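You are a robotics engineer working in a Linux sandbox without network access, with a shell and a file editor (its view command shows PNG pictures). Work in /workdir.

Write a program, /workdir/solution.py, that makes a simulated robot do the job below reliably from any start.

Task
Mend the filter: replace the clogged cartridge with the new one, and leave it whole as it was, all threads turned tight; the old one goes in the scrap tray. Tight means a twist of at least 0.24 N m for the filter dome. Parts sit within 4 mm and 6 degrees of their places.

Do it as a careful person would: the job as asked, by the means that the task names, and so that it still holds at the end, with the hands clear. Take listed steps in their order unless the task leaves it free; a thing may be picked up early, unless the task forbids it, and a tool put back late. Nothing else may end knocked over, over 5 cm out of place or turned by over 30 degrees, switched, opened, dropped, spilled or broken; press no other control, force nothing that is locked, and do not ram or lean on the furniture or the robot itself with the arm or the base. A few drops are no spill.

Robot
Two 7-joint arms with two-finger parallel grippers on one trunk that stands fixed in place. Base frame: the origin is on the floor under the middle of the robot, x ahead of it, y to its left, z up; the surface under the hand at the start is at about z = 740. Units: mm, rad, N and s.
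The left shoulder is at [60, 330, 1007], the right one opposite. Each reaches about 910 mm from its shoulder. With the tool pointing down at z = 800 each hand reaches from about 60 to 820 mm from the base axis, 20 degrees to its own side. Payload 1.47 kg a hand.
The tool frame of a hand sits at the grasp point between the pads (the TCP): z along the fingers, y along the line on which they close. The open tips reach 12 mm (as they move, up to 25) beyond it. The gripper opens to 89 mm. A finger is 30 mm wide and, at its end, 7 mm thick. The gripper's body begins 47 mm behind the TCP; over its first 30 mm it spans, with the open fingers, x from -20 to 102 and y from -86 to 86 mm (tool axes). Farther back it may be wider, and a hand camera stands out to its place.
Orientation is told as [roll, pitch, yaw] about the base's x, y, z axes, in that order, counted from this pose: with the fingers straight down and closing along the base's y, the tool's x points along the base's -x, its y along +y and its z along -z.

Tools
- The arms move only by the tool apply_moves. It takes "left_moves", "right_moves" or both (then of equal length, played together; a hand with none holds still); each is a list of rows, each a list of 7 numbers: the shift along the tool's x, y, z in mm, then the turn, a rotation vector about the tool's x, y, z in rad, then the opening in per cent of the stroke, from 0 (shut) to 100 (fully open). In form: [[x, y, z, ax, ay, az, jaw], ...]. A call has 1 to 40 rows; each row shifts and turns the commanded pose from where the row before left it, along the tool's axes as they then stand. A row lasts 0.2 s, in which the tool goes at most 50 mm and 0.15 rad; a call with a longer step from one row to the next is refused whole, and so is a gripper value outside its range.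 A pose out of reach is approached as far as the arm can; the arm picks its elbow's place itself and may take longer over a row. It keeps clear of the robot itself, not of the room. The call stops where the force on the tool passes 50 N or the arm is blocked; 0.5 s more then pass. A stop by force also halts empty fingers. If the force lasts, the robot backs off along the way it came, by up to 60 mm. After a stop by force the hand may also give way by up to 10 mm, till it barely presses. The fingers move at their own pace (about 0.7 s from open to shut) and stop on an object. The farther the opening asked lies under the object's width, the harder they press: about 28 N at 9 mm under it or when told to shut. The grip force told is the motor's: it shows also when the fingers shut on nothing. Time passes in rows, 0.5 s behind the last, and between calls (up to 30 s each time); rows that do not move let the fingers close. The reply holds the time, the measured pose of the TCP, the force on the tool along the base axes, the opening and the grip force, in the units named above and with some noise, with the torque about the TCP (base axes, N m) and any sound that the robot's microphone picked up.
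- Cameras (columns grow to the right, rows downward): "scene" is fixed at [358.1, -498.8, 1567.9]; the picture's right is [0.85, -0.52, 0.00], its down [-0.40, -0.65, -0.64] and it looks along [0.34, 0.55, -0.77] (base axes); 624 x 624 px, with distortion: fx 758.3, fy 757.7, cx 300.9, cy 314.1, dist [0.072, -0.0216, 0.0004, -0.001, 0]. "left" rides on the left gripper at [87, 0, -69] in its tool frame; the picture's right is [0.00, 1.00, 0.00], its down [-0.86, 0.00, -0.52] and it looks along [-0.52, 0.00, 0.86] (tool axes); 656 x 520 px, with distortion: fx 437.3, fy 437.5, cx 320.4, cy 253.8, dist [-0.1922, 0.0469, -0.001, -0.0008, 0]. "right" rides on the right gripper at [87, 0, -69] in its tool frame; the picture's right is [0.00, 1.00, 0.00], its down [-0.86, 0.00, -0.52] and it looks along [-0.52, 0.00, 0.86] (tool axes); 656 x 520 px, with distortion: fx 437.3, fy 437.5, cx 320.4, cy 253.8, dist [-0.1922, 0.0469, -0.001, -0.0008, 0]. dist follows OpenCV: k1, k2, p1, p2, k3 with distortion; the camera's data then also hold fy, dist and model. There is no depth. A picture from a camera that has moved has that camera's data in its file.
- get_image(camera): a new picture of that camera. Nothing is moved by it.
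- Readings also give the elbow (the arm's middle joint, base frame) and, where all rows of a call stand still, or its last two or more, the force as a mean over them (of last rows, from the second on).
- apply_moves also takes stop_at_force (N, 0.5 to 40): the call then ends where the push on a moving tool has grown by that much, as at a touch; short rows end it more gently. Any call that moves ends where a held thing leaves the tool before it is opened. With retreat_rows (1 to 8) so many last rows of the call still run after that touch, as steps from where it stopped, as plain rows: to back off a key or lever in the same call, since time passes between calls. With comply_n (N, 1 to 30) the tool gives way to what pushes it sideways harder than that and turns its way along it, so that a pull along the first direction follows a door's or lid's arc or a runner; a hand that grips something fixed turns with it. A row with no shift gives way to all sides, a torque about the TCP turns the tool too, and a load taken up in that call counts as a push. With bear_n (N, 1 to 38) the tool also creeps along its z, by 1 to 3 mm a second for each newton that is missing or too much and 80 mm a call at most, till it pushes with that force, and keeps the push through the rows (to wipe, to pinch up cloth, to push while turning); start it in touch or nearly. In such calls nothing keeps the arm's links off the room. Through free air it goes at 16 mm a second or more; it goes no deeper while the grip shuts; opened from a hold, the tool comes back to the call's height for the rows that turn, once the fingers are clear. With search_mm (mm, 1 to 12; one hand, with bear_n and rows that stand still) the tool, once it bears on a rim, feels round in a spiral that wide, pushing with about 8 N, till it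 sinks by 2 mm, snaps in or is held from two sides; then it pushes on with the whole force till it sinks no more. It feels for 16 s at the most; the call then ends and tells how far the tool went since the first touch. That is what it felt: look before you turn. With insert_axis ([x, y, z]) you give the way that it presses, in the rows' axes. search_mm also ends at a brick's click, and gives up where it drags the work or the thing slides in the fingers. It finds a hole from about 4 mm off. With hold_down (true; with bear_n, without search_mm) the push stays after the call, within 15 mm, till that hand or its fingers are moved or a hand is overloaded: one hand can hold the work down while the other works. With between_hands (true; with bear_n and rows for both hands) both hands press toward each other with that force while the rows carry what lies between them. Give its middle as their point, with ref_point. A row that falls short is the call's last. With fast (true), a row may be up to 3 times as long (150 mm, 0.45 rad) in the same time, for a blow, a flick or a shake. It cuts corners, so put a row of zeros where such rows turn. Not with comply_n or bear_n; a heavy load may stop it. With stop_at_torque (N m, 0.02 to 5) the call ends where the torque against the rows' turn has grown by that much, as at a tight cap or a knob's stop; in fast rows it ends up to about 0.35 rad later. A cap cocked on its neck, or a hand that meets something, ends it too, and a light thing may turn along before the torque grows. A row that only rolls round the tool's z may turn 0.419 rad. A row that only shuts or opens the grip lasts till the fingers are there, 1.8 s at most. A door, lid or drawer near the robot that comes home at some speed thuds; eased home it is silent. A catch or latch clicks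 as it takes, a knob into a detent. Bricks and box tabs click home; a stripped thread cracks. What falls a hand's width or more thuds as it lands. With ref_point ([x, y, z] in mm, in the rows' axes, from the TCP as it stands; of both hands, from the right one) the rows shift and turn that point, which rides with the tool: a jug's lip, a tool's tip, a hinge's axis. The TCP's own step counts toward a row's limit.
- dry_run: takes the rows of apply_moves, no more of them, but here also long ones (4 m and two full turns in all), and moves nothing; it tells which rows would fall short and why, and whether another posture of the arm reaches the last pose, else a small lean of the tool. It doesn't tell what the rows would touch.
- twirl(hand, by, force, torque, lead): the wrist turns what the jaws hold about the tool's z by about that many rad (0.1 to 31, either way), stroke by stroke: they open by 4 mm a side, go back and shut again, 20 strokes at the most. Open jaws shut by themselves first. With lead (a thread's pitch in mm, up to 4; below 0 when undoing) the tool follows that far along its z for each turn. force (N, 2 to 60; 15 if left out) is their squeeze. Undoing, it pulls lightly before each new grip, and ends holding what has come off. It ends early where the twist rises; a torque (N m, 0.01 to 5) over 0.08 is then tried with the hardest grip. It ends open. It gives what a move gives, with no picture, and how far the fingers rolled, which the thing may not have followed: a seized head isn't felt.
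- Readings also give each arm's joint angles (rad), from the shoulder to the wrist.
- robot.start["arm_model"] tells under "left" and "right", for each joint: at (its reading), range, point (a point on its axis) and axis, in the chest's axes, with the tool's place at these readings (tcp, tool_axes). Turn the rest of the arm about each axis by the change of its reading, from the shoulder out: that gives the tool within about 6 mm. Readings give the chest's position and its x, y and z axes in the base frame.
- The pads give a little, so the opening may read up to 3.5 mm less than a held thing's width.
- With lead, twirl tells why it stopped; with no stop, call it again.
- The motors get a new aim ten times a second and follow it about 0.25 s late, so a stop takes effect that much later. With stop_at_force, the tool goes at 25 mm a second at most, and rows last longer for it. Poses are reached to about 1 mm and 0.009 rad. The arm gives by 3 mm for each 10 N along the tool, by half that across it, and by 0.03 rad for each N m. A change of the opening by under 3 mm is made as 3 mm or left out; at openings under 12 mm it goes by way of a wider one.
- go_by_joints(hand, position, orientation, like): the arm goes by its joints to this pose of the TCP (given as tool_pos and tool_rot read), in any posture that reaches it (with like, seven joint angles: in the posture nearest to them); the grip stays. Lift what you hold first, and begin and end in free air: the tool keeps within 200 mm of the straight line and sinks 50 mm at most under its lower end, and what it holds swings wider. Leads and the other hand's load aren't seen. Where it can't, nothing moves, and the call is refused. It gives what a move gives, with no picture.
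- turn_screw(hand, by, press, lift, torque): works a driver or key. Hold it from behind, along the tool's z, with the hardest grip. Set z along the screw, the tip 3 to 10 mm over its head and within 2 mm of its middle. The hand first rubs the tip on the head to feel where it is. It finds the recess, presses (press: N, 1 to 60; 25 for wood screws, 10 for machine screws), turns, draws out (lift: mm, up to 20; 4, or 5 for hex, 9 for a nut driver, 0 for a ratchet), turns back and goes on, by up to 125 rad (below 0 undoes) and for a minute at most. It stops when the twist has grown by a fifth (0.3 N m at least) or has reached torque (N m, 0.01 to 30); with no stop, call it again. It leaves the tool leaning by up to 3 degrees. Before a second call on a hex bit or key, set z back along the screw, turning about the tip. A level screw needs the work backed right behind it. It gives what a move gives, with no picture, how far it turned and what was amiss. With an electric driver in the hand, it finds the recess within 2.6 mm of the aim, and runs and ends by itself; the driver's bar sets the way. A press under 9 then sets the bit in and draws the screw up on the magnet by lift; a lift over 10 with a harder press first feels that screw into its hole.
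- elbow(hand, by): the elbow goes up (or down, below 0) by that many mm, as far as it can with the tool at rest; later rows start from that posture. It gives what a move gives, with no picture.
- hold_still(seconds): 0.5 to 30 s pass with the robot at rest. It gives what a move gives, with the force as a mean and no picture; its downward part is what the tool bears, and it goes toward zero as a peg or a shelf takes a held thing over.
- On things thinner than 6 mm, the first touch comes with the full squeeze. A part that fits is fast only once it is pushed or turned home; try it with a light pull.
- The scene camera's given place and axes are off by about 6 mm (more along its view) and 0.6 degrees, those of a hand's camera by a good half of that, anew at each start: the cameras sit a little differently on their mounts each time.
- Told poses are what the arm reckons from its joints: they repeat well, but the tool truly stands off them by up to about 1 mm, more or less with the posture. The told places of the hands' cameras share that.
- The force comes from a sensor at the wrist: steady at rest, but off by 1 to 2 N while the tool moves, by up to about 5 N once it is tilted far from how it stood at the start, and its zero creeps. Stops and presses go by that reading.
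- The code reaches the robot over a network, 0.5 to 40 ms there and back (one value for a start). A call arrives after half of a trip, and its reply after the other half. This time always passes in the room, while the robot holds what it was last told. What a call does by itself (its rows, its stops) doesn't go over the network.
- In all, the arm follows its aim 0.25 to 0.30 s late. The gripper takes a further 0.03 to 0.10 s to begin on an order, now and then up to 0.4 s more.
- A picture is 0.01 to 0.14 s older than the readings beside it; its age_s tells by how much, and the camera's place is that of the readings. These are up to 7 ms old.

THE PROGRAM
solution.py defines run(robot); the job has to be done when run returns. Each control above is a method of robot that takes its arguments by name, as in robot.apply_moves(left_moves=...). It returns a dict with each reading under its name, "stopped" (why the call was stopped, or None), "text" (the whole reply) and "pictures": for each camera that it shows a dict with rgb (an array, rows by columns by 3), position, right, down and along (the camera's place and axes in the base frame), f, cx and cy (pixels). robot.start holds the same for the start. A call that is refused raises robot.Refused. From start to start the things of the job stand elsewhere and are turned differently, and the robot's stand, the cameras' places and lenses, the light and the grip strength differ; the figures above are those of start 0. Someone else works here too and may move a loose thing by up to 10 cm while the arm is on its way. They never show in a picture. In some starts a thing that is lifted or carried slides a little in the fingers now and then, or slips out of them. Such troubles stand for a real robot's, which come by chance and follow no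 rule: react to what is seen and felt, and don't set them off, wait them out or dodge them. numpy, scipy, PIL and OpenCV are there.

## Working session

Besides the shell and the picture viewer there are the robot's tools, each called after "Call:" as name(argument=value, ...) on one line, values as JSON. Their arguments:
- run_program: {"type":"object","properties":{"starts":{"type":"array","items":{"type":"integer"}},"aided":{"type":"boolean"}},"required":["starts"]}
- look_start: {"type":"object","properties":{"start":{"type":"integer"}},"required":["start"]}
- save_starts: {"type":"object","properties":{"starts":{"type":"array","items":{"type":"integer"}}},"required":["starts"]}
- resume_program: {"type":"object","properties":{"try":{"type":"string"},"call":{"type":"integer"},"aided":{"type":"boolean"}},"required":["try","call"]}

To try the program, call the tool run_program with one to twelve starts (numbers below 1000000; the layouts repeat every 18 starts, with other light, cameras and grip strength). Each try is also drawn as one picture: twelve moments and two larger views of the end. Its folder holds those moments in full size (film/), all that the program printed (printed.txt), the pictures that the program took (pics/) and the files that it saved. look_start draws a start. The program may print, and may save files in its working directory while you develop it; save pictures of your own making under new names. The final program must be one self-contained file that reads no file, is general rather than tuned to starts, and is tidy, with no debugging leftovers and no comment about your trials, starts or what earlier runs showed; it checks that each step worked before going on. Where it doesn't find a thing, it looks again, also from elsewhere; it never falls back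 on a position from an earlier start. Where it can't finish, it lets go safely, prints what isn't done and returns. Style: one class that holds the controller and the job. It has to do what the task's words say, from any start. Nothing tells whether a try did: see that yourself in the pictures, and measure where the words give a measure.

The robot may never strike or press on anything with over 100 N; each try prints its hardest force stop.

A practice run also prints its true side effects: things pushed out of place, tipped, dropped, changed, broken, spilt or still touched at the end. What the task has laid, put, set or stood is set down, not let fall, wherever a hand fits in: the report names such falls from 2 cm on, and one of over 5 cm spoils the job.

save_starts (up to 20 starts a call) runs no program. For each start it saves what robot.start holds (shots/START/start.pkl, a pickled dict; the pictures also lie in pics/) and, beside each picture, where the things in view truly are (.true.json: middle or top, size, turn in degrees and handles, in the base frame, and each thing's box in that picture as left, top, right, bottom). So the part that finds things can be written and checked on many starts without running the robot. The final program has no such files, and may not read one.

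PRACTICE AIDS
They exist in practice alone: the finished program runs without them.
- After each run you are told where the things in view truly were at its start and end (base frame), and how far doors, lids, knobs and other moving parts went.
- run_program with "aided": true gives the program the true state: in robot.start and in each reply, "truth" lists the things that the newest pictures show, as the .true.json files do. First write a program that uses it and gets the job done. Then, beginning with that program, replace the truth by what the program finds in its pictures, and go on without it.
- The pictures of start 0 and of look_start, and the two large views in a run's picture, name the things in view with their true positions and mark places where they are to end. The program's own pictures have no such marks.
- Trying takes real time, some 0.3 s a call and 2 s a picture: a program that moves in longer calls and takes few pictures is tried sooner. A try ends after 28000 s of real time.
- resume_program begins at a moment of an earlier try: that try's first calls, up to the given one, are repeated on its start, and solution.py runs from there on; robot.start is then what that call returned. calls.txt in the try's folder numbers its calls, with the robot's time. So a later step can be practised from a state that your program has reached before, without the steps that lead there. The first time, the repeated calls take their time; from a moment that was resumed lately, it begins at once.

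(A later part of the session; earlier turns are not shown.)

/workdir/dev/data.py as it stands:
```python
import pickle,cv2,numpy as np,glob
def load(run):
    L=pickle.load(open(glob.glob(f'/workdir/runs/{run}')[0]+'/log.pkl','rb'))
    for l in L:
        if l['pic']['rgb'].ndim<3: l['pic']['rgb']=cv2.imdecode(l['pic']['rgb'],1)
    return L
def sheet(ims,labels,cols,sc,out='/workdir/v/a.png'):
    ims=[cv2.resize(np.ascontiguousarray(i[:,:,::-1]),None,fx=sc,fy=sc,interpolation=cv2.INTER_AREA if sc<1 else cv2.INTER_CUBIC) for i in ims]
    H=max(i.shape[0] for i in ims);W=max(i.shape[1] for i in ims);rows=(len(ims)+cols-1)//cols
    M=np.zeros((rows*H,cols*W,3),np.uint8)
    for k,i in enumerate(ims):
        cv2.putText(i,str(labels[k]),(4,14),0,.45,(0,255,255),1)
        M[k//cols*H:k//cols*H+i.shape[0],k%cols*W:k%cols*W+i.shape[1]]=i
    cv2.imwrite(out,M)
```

```bash
cd /workdir/dev; (timeout 570 python3 w1.py close 023_start59 023_start54 023_start57 023_start60 > ../v/w1.txt &  timeout 570 python3 w1.py close 023_start55 023_start56 023_start58 023_start61 > ../v/w2.txt; wait); cat ../v/w1.txt ../v/w2.txt | awk '$4=="OK" || $5>=0.15 || $3=="cage"' | sort -k3,3 -s | cut -c1-80
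```

```text
59 23 cage bad 0.12 [679, 118, 816] 179 T [681, 114, 816] 0
59 27 cage bad 0.00  T [681, 114, 816] 0
59 33 cage OK  0.31 [682, 113, 816] 0 T 0
59 37 cage bad 0.13 [684, 111, 813] 0 T [681, 114, 816] 0
54 23 cage bad 0.18 [614, 83, 788] 178 T [616, 83, 816] 0
54 27 cage OK  0.25 [615, 83, 814] 179 T 0
54 33 cage bad 0.08 [792, 11, 788] 1 T [616, 83, 816] 0
54 34 cage bad 0.06 [806, -185, 793] 31 T [616, 83, 816] 0
54 167 cage OK  0.21 [617, 81, 815] 2 T 0
54 171 cage OK  0.27 [615, 82, 816] 1 T 0
54 177 cage bad 0.08 [782, 44, 797] 33 T [616, 83, 816] 0
54 178 cage bad 0.06 [791, 10, 789] 1 T [616, 83, 816] 0
54 298 cage OK  0.30 [616, 81, 816] 1 T 0
54 455 cage bad 0.10 [531, 331, 797] 33 T [507, 323, 817] 1
54 459 cage bad 0.06 [827, 471, 797] 35 T [507, 323, 817] 1
54 465 cage bad 0.11 [631, -226, 788] 179 T [507, 323, 817] 1
54 469 cage OK  0.39 [506, 323, 817] 1 T 1
57 100 cage OK  0.41 [435, 184, 765] 91 T 90
55 40 cage bad 0.28 [498, -62, 793] 178 T [497, -61, 816] 0
55 44 cage OK  0.32 [497, -61, 816] 0 T 0
55 50 cage bad 0.06 [738, 499, 781] 67 T [497, -61, 816] 0
55 54 cage bad 0.08 [796, 539, 789] 0 T [497, -61, 816] 0
55 178 cage OK  0.42 [516, -44, 816] 0 T 0
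55 255 cage OK  0.36 [408, 444, 766] 90 T 90
55 402 cage OK  0.29 [570, 38, 764] 90 T 90
55 473 cage OK  0.43 [435, 49, 816] 0 T 0
55 477 cage bad 0.04 [538, 150, 789] 3 T [434, 49, 816] 0
55 483 cage OK  0.51 [434, 49, 816] 0 T 0
56 23 cage OK  0.34 [597, 130, 816] 0 T 0
56 27 cage bad 0.11 [597, 132, 782] 95 T [597, 129, 816] 0
56 33 cage bad 0.17 [598, 128, 793] 177 T [597, 129, 816] 0
56 37 cage bad 0.00  T [597, 129, 816] 0
56 161 cage OK  0.41 [599, 128, 816] 0 T 0
56 320 cage bad 0.08 [684, -200, 791] 178 T [388, 133, 816] 0
56 324 cage OK  0.23 [391, 135, 816] 3 T 0
56 330 cage OK  0.38 [388, 133, 816] 0 T 0
56 334 cage bad 0.00  T [388, 133, 816] 0
58 40 cage OK  0.34 [688, 65, 817] 0 T 0
58 44 cage bad 0.10 [853, 181, 796] 30 T [688, 66, 816] 0
58 50 cage OK  0.27 [688, 65, 817] 0 T 0
58 54 cage bad 0.10 [735, 281, 767] 93 T [688, 66, 816] 0
58 180 cage OK  0.38 [688, 67, 817] 0 T 0
57 17 dome OK  0.63 [544, 83, 850] 0 T 0
60 17 dome OK  0.57 [576, 72, 851] 0 T 0
60 115 dome OK  0.66 [452, -229, 776] 90 T 90
55 17 dome OK  0.60 [493, -61, 850] 0 T 0
55 248 dome OK  0.55 [287, 244, 816] 0 T 0
58 17 dome OK  0.64 [686, 61, 850] 0 T 0
61 81 dome OK  0.58 [493, 142, 816] 0 T 0
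54 388 new car OK  0.51 [641, 343, 794] 0 T 0
54 527 new car bad 0.17 [847, -106, 776] 67 T [507, 324, 815] 1
54 528 new car bad 0.12 [847, -106, 779] 66 T [507, 324, 815] 1
54 529 new car bad 0.11 [844, -113, 778] 63 T [507, 324, 815] 1
54 530 new car bad 0.00  T [507, 324, 815] 1
54 577 new car bad 0.16 [847, -106, 775] 66 T [507, 324, 815] 1
54 578 new car bad 0.12 [846, -112, 778] 67 T [507, 324, 815] 1
54 579 new car bad 0.10 [844, -113, 776] 63 T [507, 324, 815] 1
54 580 new car bad 0.00  T [507, 324, 815] 1
55 297 new car OK  0.66 [598, 153, 768] 94 T 86
55 315 new car OK  0.67 [550, 50, 790] 0 T 180
55 545 new car bad 0.15 [817, -70, 774] 67 T [436, 48, 814] 180
55 546 new car bad 0.12 [812, -81, 778] 61 T [436, 48, 814] 180
55 547 new car bad 0.13 [816, -68, 781] 65 T [436, 48, 814] 180
55 549 new car bad 0.14 [817, -73, 774] 67 T [436, 48, 814] 180
55 615 new car bad 0.16 [816, -70, 775] 67 T [436, 48, 814] 180
55 616 new car bad 0.14 [815, -69, 781] 64 T [436, 48, 814] 180
55 617 new car bad 0.13 [816, -69, 781] 64 T [436, 48, 814] 180
55 619 new car bad 0.15 [817, -73, 775] 68 T [436, 48, 814] 180
56 392 new car bad 0.07 [690, 498, 794] 2 T [388, 132, 814] 0
56 396 new car bad 0.07 [726, 450, 759] 85 T [388, 132, 814] 0
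56 402 new car bad 0.05 [406, 149, 776] 72 T [388, 132, 814] 0
56 406 new car bad 0.07 [404, 148, 778] 71 T [388, 132, 814] 0
56 442 new car bad 0.07 [720, 498, 791] 31 T [388, 132, 814] 0
56 446 new car bad 0.05 [407, 152, 774] 66 T [388, 132, 814] 0
56 452 new car bad 0.07 [726, 449, 759] 85 T [388, 132, 814] 0
56 460 new car bad 0.08 [600, 678, 775] 70 T [388, 132, 814] 0
58 270 new car bad 0.78 [676, 369, 794] 0  
61 61 new car OK  0.69 [595, 85, 790] 0 T 0
54 101 old car bad 0.00  T [615, 82, 814] 0
54 105 old car bad 0.10 [586, 587, 792] 35 T [615, 82, 814] 0
54 111 old car bad 0.08 [633, 490, 797] 35 T [615, 82, 814] 0
54 115 old car bad 0.10 [577, 578, 794] 35 T [615, 82, 814] 0
54 235 old car bad 0.00  T [616, 82, 814] 0
54 239 old car bad 0.09 [577, 579, 793] 36 T [616, 82, 814] 0
54 245 old car bad 0.00  T [616, 82, 814] 0
54 249 old car bad 0.08 [626, 488, 793] 35 T [616, 82, 814] 0
60 43 old car OK  0.68 [605, -133, 760] 90 T 90
55 118 old car bad 0.00  T [496, -62, 814] 0
55 122 old car bad 0.00  T [496, -62, 814] 0
55 123 old car bad 0.00  T [496, -62, 814] 0
55 128 old car bad 0.00  T [496, -62, 814] 0
55 186 old car bad 0.10 [690, 370, 790] 5  
55 192 old car bad 0.00  T [515, -44, 814] 0
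55 193 old car bad 0.00  T [515, -44, 814] 0
55 194 old car bad 0.00  T [515, -44, 814] 0
56 103 old car bad 0.10 [714, 528, 796] 35  
56 107 old car bad 0.08 [648, 588, 795] 32  
56 115 old car bad 0.09 [697, 533, 796] 33  
56 119 old car bad 0.10 [659, 648, 794] 39  
56 171 old car bad 0.10 [714, 528, 795] 35 T [597, 128, 814] 0
56 175 old car bad 0.09 [666, 581, 793] 35 T [597, 128, 814] 0
56 183 old car bad 0.09 [696, 533, 796] 32 T [597, 128, 814] 0
56 187 old car bad 0.09 [634, 635, 795] 34 T [597, 128, 814] 0
58 118 old car bad 0.13 [693, 487, 793] 37 T [687, 65, 814] 0
58 122 old car bad 0.09 [621, 578, 794] 33 T [687, 65, 814] 0
58 128 old car bad 0.07 [712, 475, 795] 34 T [687, 65, 814] 0
58 132 old car bad 0.00  T [687, 65, 814] 0
58 188 old car bad 0.09 [744, 505, 779] 72 T [687, 65, 814] 0
58 192 old car bad 0.10 [647, 584, 793] 35 T [687, 65, 814] 0
58 198 old car bad 0.06 [631, 548, 789] 34 T [687, 65, 814] 0
58 202 old car bad 0.12 [686, 468, 800] 32 T [687, 65, 814] 0
58 343 old car bad 0.07 [647, 488, 794] 0  
58 347 old car bad 0.09 [648, 587, 795] 36  
58 353 old car bad 0.10 [503, 110, 793] 0 T [492, 107, 814] 0
58 357 old car bad 0.10 [675, 490, 797] 37  
58 409 old car bad 0.06 [669, 602, 786] 38  
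58 410 old car bad 0.07 [677, 619, 792] 33  
61 32 old car OK  0.54 [475, -241, 760] 90 T 90
54 93 stopper OK  0.79 [615, 82, 864] 0 T 0
57 107 stopper bad 0.18 [555, 79, 860] 6  
57 121 stopper bad 0.31 [540, 77, 861] 6  
57 139 stopper bad 0.20 [582, -301, 834] 26  
57 143 stopper bad 0.17 [792, -92, 778] 61  
57 144 stopper bad 0.18 [792, -92, 777] 61  
55 110 stopper OK  0.84 [496, -61, 864] 0 T 0
55 426 stopper bad 0.58 [345, -281, 755] 178  
55 438 stopper OK  0.70 [275, 106, 752] 63 T 63
56 93 stopper OK  0.74 [598, 129, 864] 1 T 0
58 110 stopper OK  0.86 [687, 65, 865] 0 T 0
58 259 stopper bad 0.18 [741, 476, 755] 90  
58 263 stopper bad 0.44 [563, 67, 755] 177  
```

```bash
cd /workdir && wc -l dev/*.py
```

```text
    52 dev/base.py
     5 dev/build.py
    12 dev/col.py
    14 dev/data.py
   110 dev/devtail.py
    13 dev/e1.py
    20 dev/e2.py
    15 dev/e3.py
    32 dev/e4.py
    27 dev/e5.py
    16 dev/e6.py
   908 dev/job.py
   887 dev/job_c4.py
    35 dev/kin.py
    12 dev/mont.py
    15 dev/moved.py
    22 dev/rect.py
    56 dev/samples.py
    82 dev/shape.py
    16 dev/show.py
    12 dev/slides.py
    37 dev/t1.py
    20 dev/t10.py
    23 dev/t2.py
     9 dev/t3.py
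    20 dev/t4.py
     9 dev/t5.py
    17 dev/t6.py
    21 dev/t7.py
    11 dev/t8.py
    16 dev/t9.py
    20 dev/top.py
    12 dev/trail.py
    19 dev/u1.py
    19 dev/u2.py
    11 dev/u3.py
   165 dev/v0.py
   159 dev/v0drop.py
   392 dev/vis.py
   390 dev/vis_c4.py
    34 dev/w1.py
    11 dev/x1.py
  3776 total
```

```bash
cd /workdir && sed -n 1,420p dev/job.py
```

```text
DOWN = np.diag([-1.0, 1.0, -1.0])
SIDES = {"left": 1, "right": -1}
OPEN = 88.8
WRIST = np.array([0, 0, -276.0])
REACH = 722
CELL = 5
GRID = np.stack(np.meshgrid(np.arange(150, 1000, CELL), np.arange(-700, 701, CELL), indexing="ij"), -1)

# The height of each part's foot when it is in place, in the order of the work.
SEATS = {"old cartridge": TABLE + 24, "new cartridge": TABLE + 24, "cage": TABLE + 26, "stopper": TABLE + 111,
         "dome": TABLE + 24}
THREAD_START, THREAD_PITCH, TWIST = TABLE + 34, 4.0, 0.34
# The rims that a part's foot must pass on its way in: the thing that has the rim, and its height on that thing.
RIMS = {"new cartridge": [("base", 46.5)], "cage": [("new cartridge", 100.2), ("base", 37.4)],
        "stopper": [("cage", 98.2)], "dome": [("base", 37.4)]}
COVERS = {"old cartridge": ("cage", "dome"), "new cartridge": ("cage", "dome"), "cage": ("dome",), "stopper": ("dome",)}
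# The TCP's heights on the part's axis and the part's width there: taken from its top, its side and its foot.
KNOB_HEIGHT, KNOB_WIDTH = 157.6, 37.6
CARTRIDGE_GRIPS = [([78], 41), ([82, 55], 41), ([], 41)]
GRIPS = {"dome": [([KNOB_HEIGHT], KNOB_WIDTH), ([108, 75, 35], 71), ([8], 71.6)],
         "cage": [([80], 50.5), ([85, 60, 25], 50.5), ([4], 50.5)],
         "stopper": [([42], 27), ([29], 27), ([-13], 12.6)],
         "old cartridge": CARTRIDGE_GRIPS, "new cartridge": CARTRIDGE_GRIPS}
# How far the tool may pitch over the table, with its camera down and up.
PITCHES = (-0.46, 1.33)
NUDGES = [np.zeros(2)] + [radius * np.array([np.cos(angle), np.sin(angle)])
                          for radius in (1.2, 2.4) for angle in np.array([0, 3, 1, 4, 2, 5]) * np.pi / 3 + radius]


def swing_to(axis):
    """The rotation vector that takes the vertical to this axis."""
    return unit(np.cross(UP, axis)) * np.arccos(np.clip(axis[2], -1, 1))


def pose_of(aim):
    """An aim is the TCP's place, the tool's swing from the vertical (2 numbers) and its unwrapped yaw."""
    return frame(aim[:3], turn([aim[3], aim[4], 0]) @ turn(aim[5] * UP) @ DOWN)


def aim_of(pose, near_yaw):
    swing = swing_to(-pose[:3, 2])
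    rest = turn(-swing) @ pose[:3, :3] @ DOWN @ turn(-near_yaw * UP)
    return np.r_[pose[:3, 3], swing[:2], near_yaw + np.arctan2(rest[1, 0], rest[0, 0])]


def shifted(aim, shift):
    return aim + np.r_[shift, 0, 0, 0]


def backed(aim, distance):
    return shifted(aim, -distance * pose_of(aim)[:3, 2])


def between(start, goal, step, angle=0.13):
    """Evenly spaced aims after start, up to the goal."""
    change = goal - start
    count = int(np.ceil(max(np.linalg.norm(change[:3]) / step, np.linalg.norm(change[3:]) / angle, 1)))
    return [start + change * (k + 1) / count for k in range(count)]


def apart(one, other):
    """How far two aims differ, in mm; a radian counts as 125 mm."""
    return max(np.linalg.norm((one - other)[:3]), 125 * np.linalg.norm((one - other)[3:]))


def span(one, other):
    """The distance between points as seen from above."""
    return np.linalg.norm(one[..., :2] - other[..., :2], axis=-1)


def cells_of(points):
    return ((points[..., :2] - GRID[0, 0]) / CELL).round().astype(np.int32).clip(0, np.array(GRID.shape[:2]) - 1)


def depth_of(mask):
    """For each cell of the grid, how far it lies inside the mask."""
    return CELL * cv2.distanceTransform(np.pad(mask, 1).astype(np.uint8), cv2.DIST_L2, 5)[1:-1, 1:-1]


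def relief(name, pose):
    """The height of a thing's top over each cell of the grid; zero beside it."""
    heights = np.zeros(GRID.shape[:2], np.float32)
    for piece in SHAPES[name] + [SPOUT] * (name == "base"):
        points = carry(pose, np.vstack([girth(piece, 24)[0] + z * UP for z in piece[:2]]))
        layer = np.zeros_like(heights)
        cv2.fillConvexPoly(layer, cv2.convexHull(cells_of(points)[:, ::-1].copy()), float(points[:, 2].max()))
        heights = np.maximum(heights, layer)
    return heights


def hand_outline(gap):
    """Points on the fingers, the gripper's body, the camera and the wrist, in the tool's frame."""
    tip, half = tip_of(gap), gap / 2
    points = [(x, side * (half + y), z) for side in (-1, 1) for x in (-15, 0, 15)
              for y, z in ((1, tip), (7, tip), (16, -14))]
    points += [(x, y, -47) for x in (-20, 20) for y in np.linspace(-1, 1, 9) * max(half + 42, 70)]
    points += [(x, y, z) for x in (45, 75, 102) for y in (-30, 0, 30) for z in (-47, -90)]
    points += [(*50 * out[:2], z) for out in girth((0,) * 5, 10)[1] for z in (-120, -170, -220, -280)]
    return np.array(points, float)


def part_outline(name):
    return np.vstack([girth(piece, 12)[0] * share + z * UP for piece in SHAPES[name] for share in (0.4, 1)
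                      for z in np.linspace(piece[0], piece[1], 2 + int(piece[1] - piece[0]) // 25)])


def pitch_in(grip):
    """The angle of a held part in the hand: zero when held from its top, positive with its top to the camera."""
    return (np.arctan2(grip[0, 2], -grip[2, 2]) + 2.4) % (2 * np.pi) - 2.4


def can_stand(grip):
    return PITCHES[0] - 0.08 < pitch_in(grip) < PITCHES[1] + 0.08


class FilterMender:
    """Swaps the filter's cartridge. Each step is chosen from where the things were last seen to be.

    A step that goes wrong raises RuntimeError; the hand is then emptied and all things are looked at anew."""

    def __init__(self, robot):
        self.robot = robot
        self.readings = dict(robot.start)
        self.hand = "left"
        self.shoulders = {hand: np.add(robot.start["chest position"], [60, 330 * side, 0])
                          for hand, side in SIDES.items()}
        self.aims = {hand: self.measured_aim(hand) for hand in SIDES}
        self.gaps = {hand: OPEN for hand in SIDES}
        self.mounts = {}
        self.woods = {}
        self.votes = np.zeros((2, *GRID.shape[:2]))
        self.low = np.zeros(GRID.shape[:2], bool)
        self.where, self.last_seen, self.doubted, self.first_views = {}, {}, [], []
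        self.held = self.grip = self.width = self.view = None
        self.surveyed = self.tight = False
        self.failures = 0
        self.chance = np.random.default_rng(0)

    # ---- The arms

    @property
    def aim(self):
        return self.aims[self.hand]

    def reading(self, name):
        return np.array(self.readings[f"{self.hand}_{name}"])

    def tool(self, hand=None):
        """The measured pose of a tool."""
        position, angles = (self.readings[f"{hand or self.hand}_tool_{name}"] for name in ("pos", "rot"))
        return frame(position, Rotation.from_euler("xyz", angles).as_matrix() @ DOWN)

    def bearing(self, point, hand=None):
        offset = point - self.shoulders[hand or self.hand]
        return np.arctan2(offset[1], offset[0])

    def yaw_at(self, point, twist=0.5):
        """The yaw at which the wrist's last joint stands this far from its end."""
        return self.bearing(point) + SIDES[self.hand] * twist

    def measured_aim(self, hand):
        tool, twist = self.tool(hand), self.readings[f"{hand}_joint angles"][6] + 3.05
        return aim_of(tool, self.bearing(carry(tool, WRIST), hand) + SIDES[hand] * twist)

    def command(self, control, **arguments):
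        """Call a control that moves the hand; gives the reason why it stopped, if any."""
        reply = getattr(self.robot, control)(**arguments)
        self.readings.update(reply)
        measured = self.measured_aim(self.hand)
        if np.abs(measured - self.aim)[3:].max() < 0.012:
            measured[3:] = self.aim[3:]
        self.aims[self.hand] = measured
        stop = reply["stopped"] or ""
        if self.held and ("left the tool" in stop or self.reading("finger_gap") < 0.7 * self.width):
            name = self.held
            self.note_drop()
            raise RuntimeError(f"the {name} slipped out of the fingers")
        return stop

    def rows(self, start, aims):
        rows, jaw = [], min(100.0, 100 * self.gaps[self.hand] / OPEN)
        for before, after in zip([start, *aims], aims):
            change = np.linalg.inv(pose_of(before)) @ pose_of(after)
            rows.append([*change[:3, 3].tolist(), *Rotation.from_matrix(change[:3, :3]).as_rotvec().tolist(), jaw])
        return rows

    def follow(self, start, aims, **limits):
        self.aims[self.hand] = aims[-1]
        return self.command("apply_moves", **{f"{self.hand}_moves": self.rows(start, aims)}, **limits)

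    def move(self, *goals, step=30, angle=0.13, **limits):
        """Move straight through the goals, as far as the arm reaches; gives True if one of the limits ended it."""
        path = [self.aim]
        for goal in (*goals, *goals[-1:] * (0 if limits else 2)):
            path += between(path[-1], goal, step, angle)
        for first in range(1, len(path), 40):
            batch = path[first:first + 40]
            stop = self.follow(path[first - 1] if first > 1 else self.aim, batch, **limits)
            if stop and limits and "passed its limit" not in stop and "blocked" not in stop:
                return True
            if stop:
                self.failures += 3
                retreat = path[max(0, np.argmin([apart(self.aim, aim) for aim in path]) - 3)]
                self.follow(self.aim, between(self.aim, retreat, 15))
                raise RuntimeError(f"the {self.hand} arm was stopped: {stop}")
            if apart(self.aim, batch[-1]) > 25:
                break
        return False

    def set_gap(self, gap):
        self.gaps[self.hand] = min(gap, OPEN)
        self.move(self.aim)

    def feel_to(self, goal, force=3, step=3):
        """Move slowly till the goal or a touch; gives how far short of the goal the hand is."""
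        self.move(goal, step=step, stop_at_force=force)
        return apart(self.aim, goal)

    def trim(self, local, point):
        """Bring a point of the tool's frame exactly to a point of the room."""
        for _ in range(3):
            miss = point - carry(self.tool(), local)
            if np.linalg.norm(miss[:2]) < 0.45 and abs(miss[2]) < 1:
                break
            self.move(shifted(self.aim, 0.8 * miss))

    def stretch(self, aim):
        return np.linalg.norm(carry(pose_of(aim), WRIST) - self.shoulders[self.hand])

    def raise_elbow(self):
        """Bring the elbow back up if it has swung out to the side."""
        shoulder = self.shoulders[self.hand]
        axis, elbow = unit(carry(self.tool(), WRIST) - shoulder), self.reading("elbow") - shoulder
        across = elbow - (elbow @ axis) * axis
        if np.linalg.norm(across) - across @ unit(UP - axis[2] * axis) > 45:
            self.command("elbow", hand=self.hand, by=200.0)

    def leaned(self, aim):
        """The aim, leaning toward the shoulder about the held part's foot as far as the arm's reach demands."""
        pose = pose_of(aim)
        pivot = carry(pose, self.grip[:3, 3]) if self.held else aim[:3]
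        axis = unit(np.cross(pivot - self.shoulders[self.hand], UP))
        for lean in np.arange(0, 0.6, 0.01):
            result = aim_of(frame(pivot, turn(lean * axis)) @ frame(-pivot) @ pose, aim[5])
            if self.stretch(result) <= REACH:
                break
        return result

    # ---- Finding a clear way

    def free(self):
        """The cells that the pictures showed as bare table."""
        return self.votes[1] >= np.maximum(1, 0.4 * self.votes[0])

    def unknown(self):
        """How deep each cell lies under things that are not of the job, or behind them."""
        return depth_of(~self.free() & ~self.low & (GRID[..., 0] > 330))

    def terrain(self, without=None):
        """The height to keep above, for each cell.

        An unknown thing is taken to be as steep as the leaflet; a lost part, to stand where it was or on the filter."""
        unknown = self.unknown()
        heights = TABLE + np.minimum(8 * ~self.free() + 25 * (unknown > 0) + 2.8 * unknown, 270).astype(np.float32)
        moving = [name for one in (without, self.held) if one for name in (one, *self.riders(one))]
        for name, pose in self.where.items():
            if name not in moving:
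                heights = np.maximum(heights, relief(name, pose))
        for name in set(self.lost()) - {"stopper"}:
            for place in (self.last_seen[name], self.where["base"][:3, 3]):
                heights = np.maximum(heights, relief(name, frame(np.r_[place[:2], SEATS[name] + 15])))
        return cv2.dilate(heights, cv2.getStructuringElement(cv2.MORPH_ELLIPSE, (5, 5)))

    def outline(self, gap=None):
        if self.held:
            return np.vstack([hand_outline(self.width), carry(self.grip, part_outline(self.held))])
        return hand_outline(gap or OPEN)

    @staticmethod
    def headroom(aims, outline, terrain):
        """How far the outline stays above the terrain at each aim."""
        points = np.array([carry(pose_of(aim), outline) for aim in aims])
        cells = cells_of(points)
        return (points[..., 2] - terrain[cells[..., 0], cells[..., 1]]).min(1)

    def travel(self, goal, step=30, strict=True):
        """Go to the goal, or as near above it as is clear, on the lowest of several routes."""
        self.raise_elbow()
        margin = 30 if self.held else 16
        terrain, outline, start = self.terrain(), self.outline(), self.aim
        aside = unit(np.cross((goal - start)[:3], UP))
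        routes = []
        for detour in (0, -80, 80, -160, 160) if self.held and span(start, goal) > 60 else (0,):
            via = shifted((start + goal) / 2, detour * aside)
            path = np.array([start, *between(start, via, 25), *between(via, goal, 25)])
            needed = np.maximum(path[:, 2] - self.headroom(path, outline, terrain) + margin, min(start[2], goal[2]))
            needed[[0, -1]] = np.maximum(needed[[0, -1]], path[[0, -1], 2])
            path[:, 2] = cv2.dilate(np.minimum(np.maximum.accumulate(needed),
                                               np.maximum.accumulate(needed[::-1])[::-1]), np.ones(3)).ravel()
            awkward = max(self.stretch(aim) for aim in path) > REACH + 60 or via[0] < 330 * (detour != 0)
            cost = path[:, 2].mean() + 0.2 * abs(detour) + 200 * awkward
            routes.append((cost, [*path, np.r_[goal[:2], needed[-1], goal[3:]]]))
        route = [self.leaned(aim) for aim in min(routes, key=lambda route: route[0])[1]]
        self.move(*route, step=step)
        if strict and apart(self.aim, route[-1]) > 25:
            raise RuntimeError(f"the {self.hand} arm did not reach its goal")

    def choose(self, aims, costs):
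        """The index of the cheapest aim that suits the arm."""
        costs = np.array(costs, float)
        for index, aim in enumerate(aims):
            twist = SIDES[self.hand] * (aim[5] - self.bearing(carry(pose_of(aim), WRIST)))
            stretch = self.stretch(aim)
            costs[index] += (2 * abs(twist - 0.5) + 200 * max(0, 0.1 - twist, twist - 5.7)
                             + max(0, stretch - REACH) + 0.3 * max(0, 430 - stretch))
        order = np.argsort(costs + self.chance.uniform(0, 3 * self.failures, len(costs)))
        for index in order[:10]:
            over = self.leaned(shifted(aims[index], 40 * UP))
            rows = self.rows(self.aim, between(self.aim, over, 100, 0.4) + [self.leaned(aims[index])])
            if "fall short" not in self.robot.dry_run(**{f"{self.hand}_moves": rows})["text"]:
                return index
        return order[0]

    def yaws(self, point):
        return [self.yaw_at(point, twist) for twist in np.arange(0.5, 5.8, 0.3)]

    def reaches(self, hand, points, limit=690):
        """Whether points are in the hand's reach, not far over on the other hand's side, and not beyond the tray."""
        middle = self.where["base"][1, 3] if "base" in self.where else 0
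        end = self.where["tray"][1, 3] - 110 if "tray" in self.where else -np.inf
        across = points[..., 1]
        return (span(points, self.shoulders[hand]) < limit) & (SIDES[hand] * (across - middle) > -130) & (across > end)

    def hand_for(self, point, wanted="left"):
        nearest = min(SIDES, key=lambda hand: span(point, self.shoulders[hand]))
        return next((hand for hand in (wanted, *SIDES) if self.reaches(hand, point)), nearest)

    def use(self, hand, point):
        """Make this the working hand, after taking the other one out of its way to the point."""
        self.hand = "right" if hand == "left" else "left"
        side = SIDES[self.hand]
        if side * (self.aim[1] - point[1]) < 320 or self.aim[2] < 1000:
            rest = np.array([470, side * max(side * point[1] + 340, side * self.aim[1]), 1030])
            self.travel(np.r_[rest, 0, 0, self.yaw_at(rest, 0.8)])
        self.hand = hand

    # ---- Seeing

    def view_of(self, camera, picture):
        hand = () if camera == "scene" else (self.tool(camera), self.readings[f"{camera}_finger_gap"])
        if camera not in self.woods:
            view = make_view(picture, np.eye(4), 0, *hand)
            pixels = project(view, np.dstack([GRID, np.full(GRID.shape[:2], TABLE)])[36:110, 70:210])
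            self.woods[camera] = np.median(sample(chroma(picture["rgb"]), pixels[sample(view["clear"], pixels) > 0.9]), 0)
        return make_view(picture, self.mounts.get(camera, np.eye(4)), self.woods[camera], *hand)

    def look(self, camera=None):
        camera = camera or self.hand
        self.readings.update(self.robot.get_image(camera=camera))
        if self.held:
            self.update(self.held, self.tool() @ self.grip)
        self.view = self.view_of(camera, self.readings["pictures"][camera])
        return self.view

    def look_from(self, point, twist=0.5, swing=(0, 0)):
        self.travel(np.r_[point, swing, self.yaw_at(point, twist)], strict=False)
        return self.look()

    def chart(self, views):
        """Note which cells these views show, and which of them as bare table."""
        for view in views:
            pixels = project(view, np.dstack([GRID, np.full(GRID.shape[:2], TABLE)]))
            shown = sample(view["clear"], pixels) > 0.9
            self.votes += [shown, shown & (sample(view["looks"][WOOD], pixels) > 0.6)]

    def others(self, name):
        return [(other, pose) for other, pose in self.where.items() if other != name]

    def riders(self, name):
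        """The things that go along when this one moves."""
        if name == "base":
            return [part for part in SEATS if part != self.held and self.on_axis(part)]
        if name == "cage" and {"cage", "stopper"} <= set(self.where):
            in_hole = np.linalg.norm(self.where["stopper"][:3, 3] - carry(self.where["cage"], 88 * UP)) < 12
            return ["stopper"] * bool(in_hole)
        return []

    def update(self, name, pose):
        if name in self.where:
            for rider in self.riders(name):
                self.where[rider] = pose @ np.linalg.inv(self.where[name]) @ self.where[rider]
        self.where[name] = pose
        if name in FLAT:
            self.low |= depth_of(relief(name, pose) == 0) < 25

    def forget(self, name):
        for one in [name, *self.riders(name)] if name in self.where else ():
            self.last_seen[one] = middle_of(one, self.where.pop(one))

    def lost(self):
        return [name for name in reversed(SEATS) if self.surveyed and name not in self.where]

    def settled(self, name, pose):
        """The pose, set plumb and on its support if it is nearly so. A cartridge is the same either way up."""
        if name in TWINS and tilt_of(pose) > np.pi / 2:
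            pose = pose @ frame(height_of(name) * UP, turn([np.pi, 0, 0]))
        if name in FLAT or tilt_of(pose) > 0.07:
            return pose
        foot = middle_of(name, pose) - UP * height_of(name) / 2
        support = min((TABLE, TABLE + 4, SEATS[name]), key=lambda height: abs(height - foot[2]))
        return frame(np.r_[foot[:2], support if abs(support - foot[2]) < 2 else foot[2]])

    def sees(self, name):
        """Whether the newest view shows the thing where it is expected; if so its pose is refined."""
        pose = track([self.view], name, self.where[name], self.others(name))
        if pose is not None:
            self.update(name, pose)
        return pose is not None

    def confirm(self, name):
```

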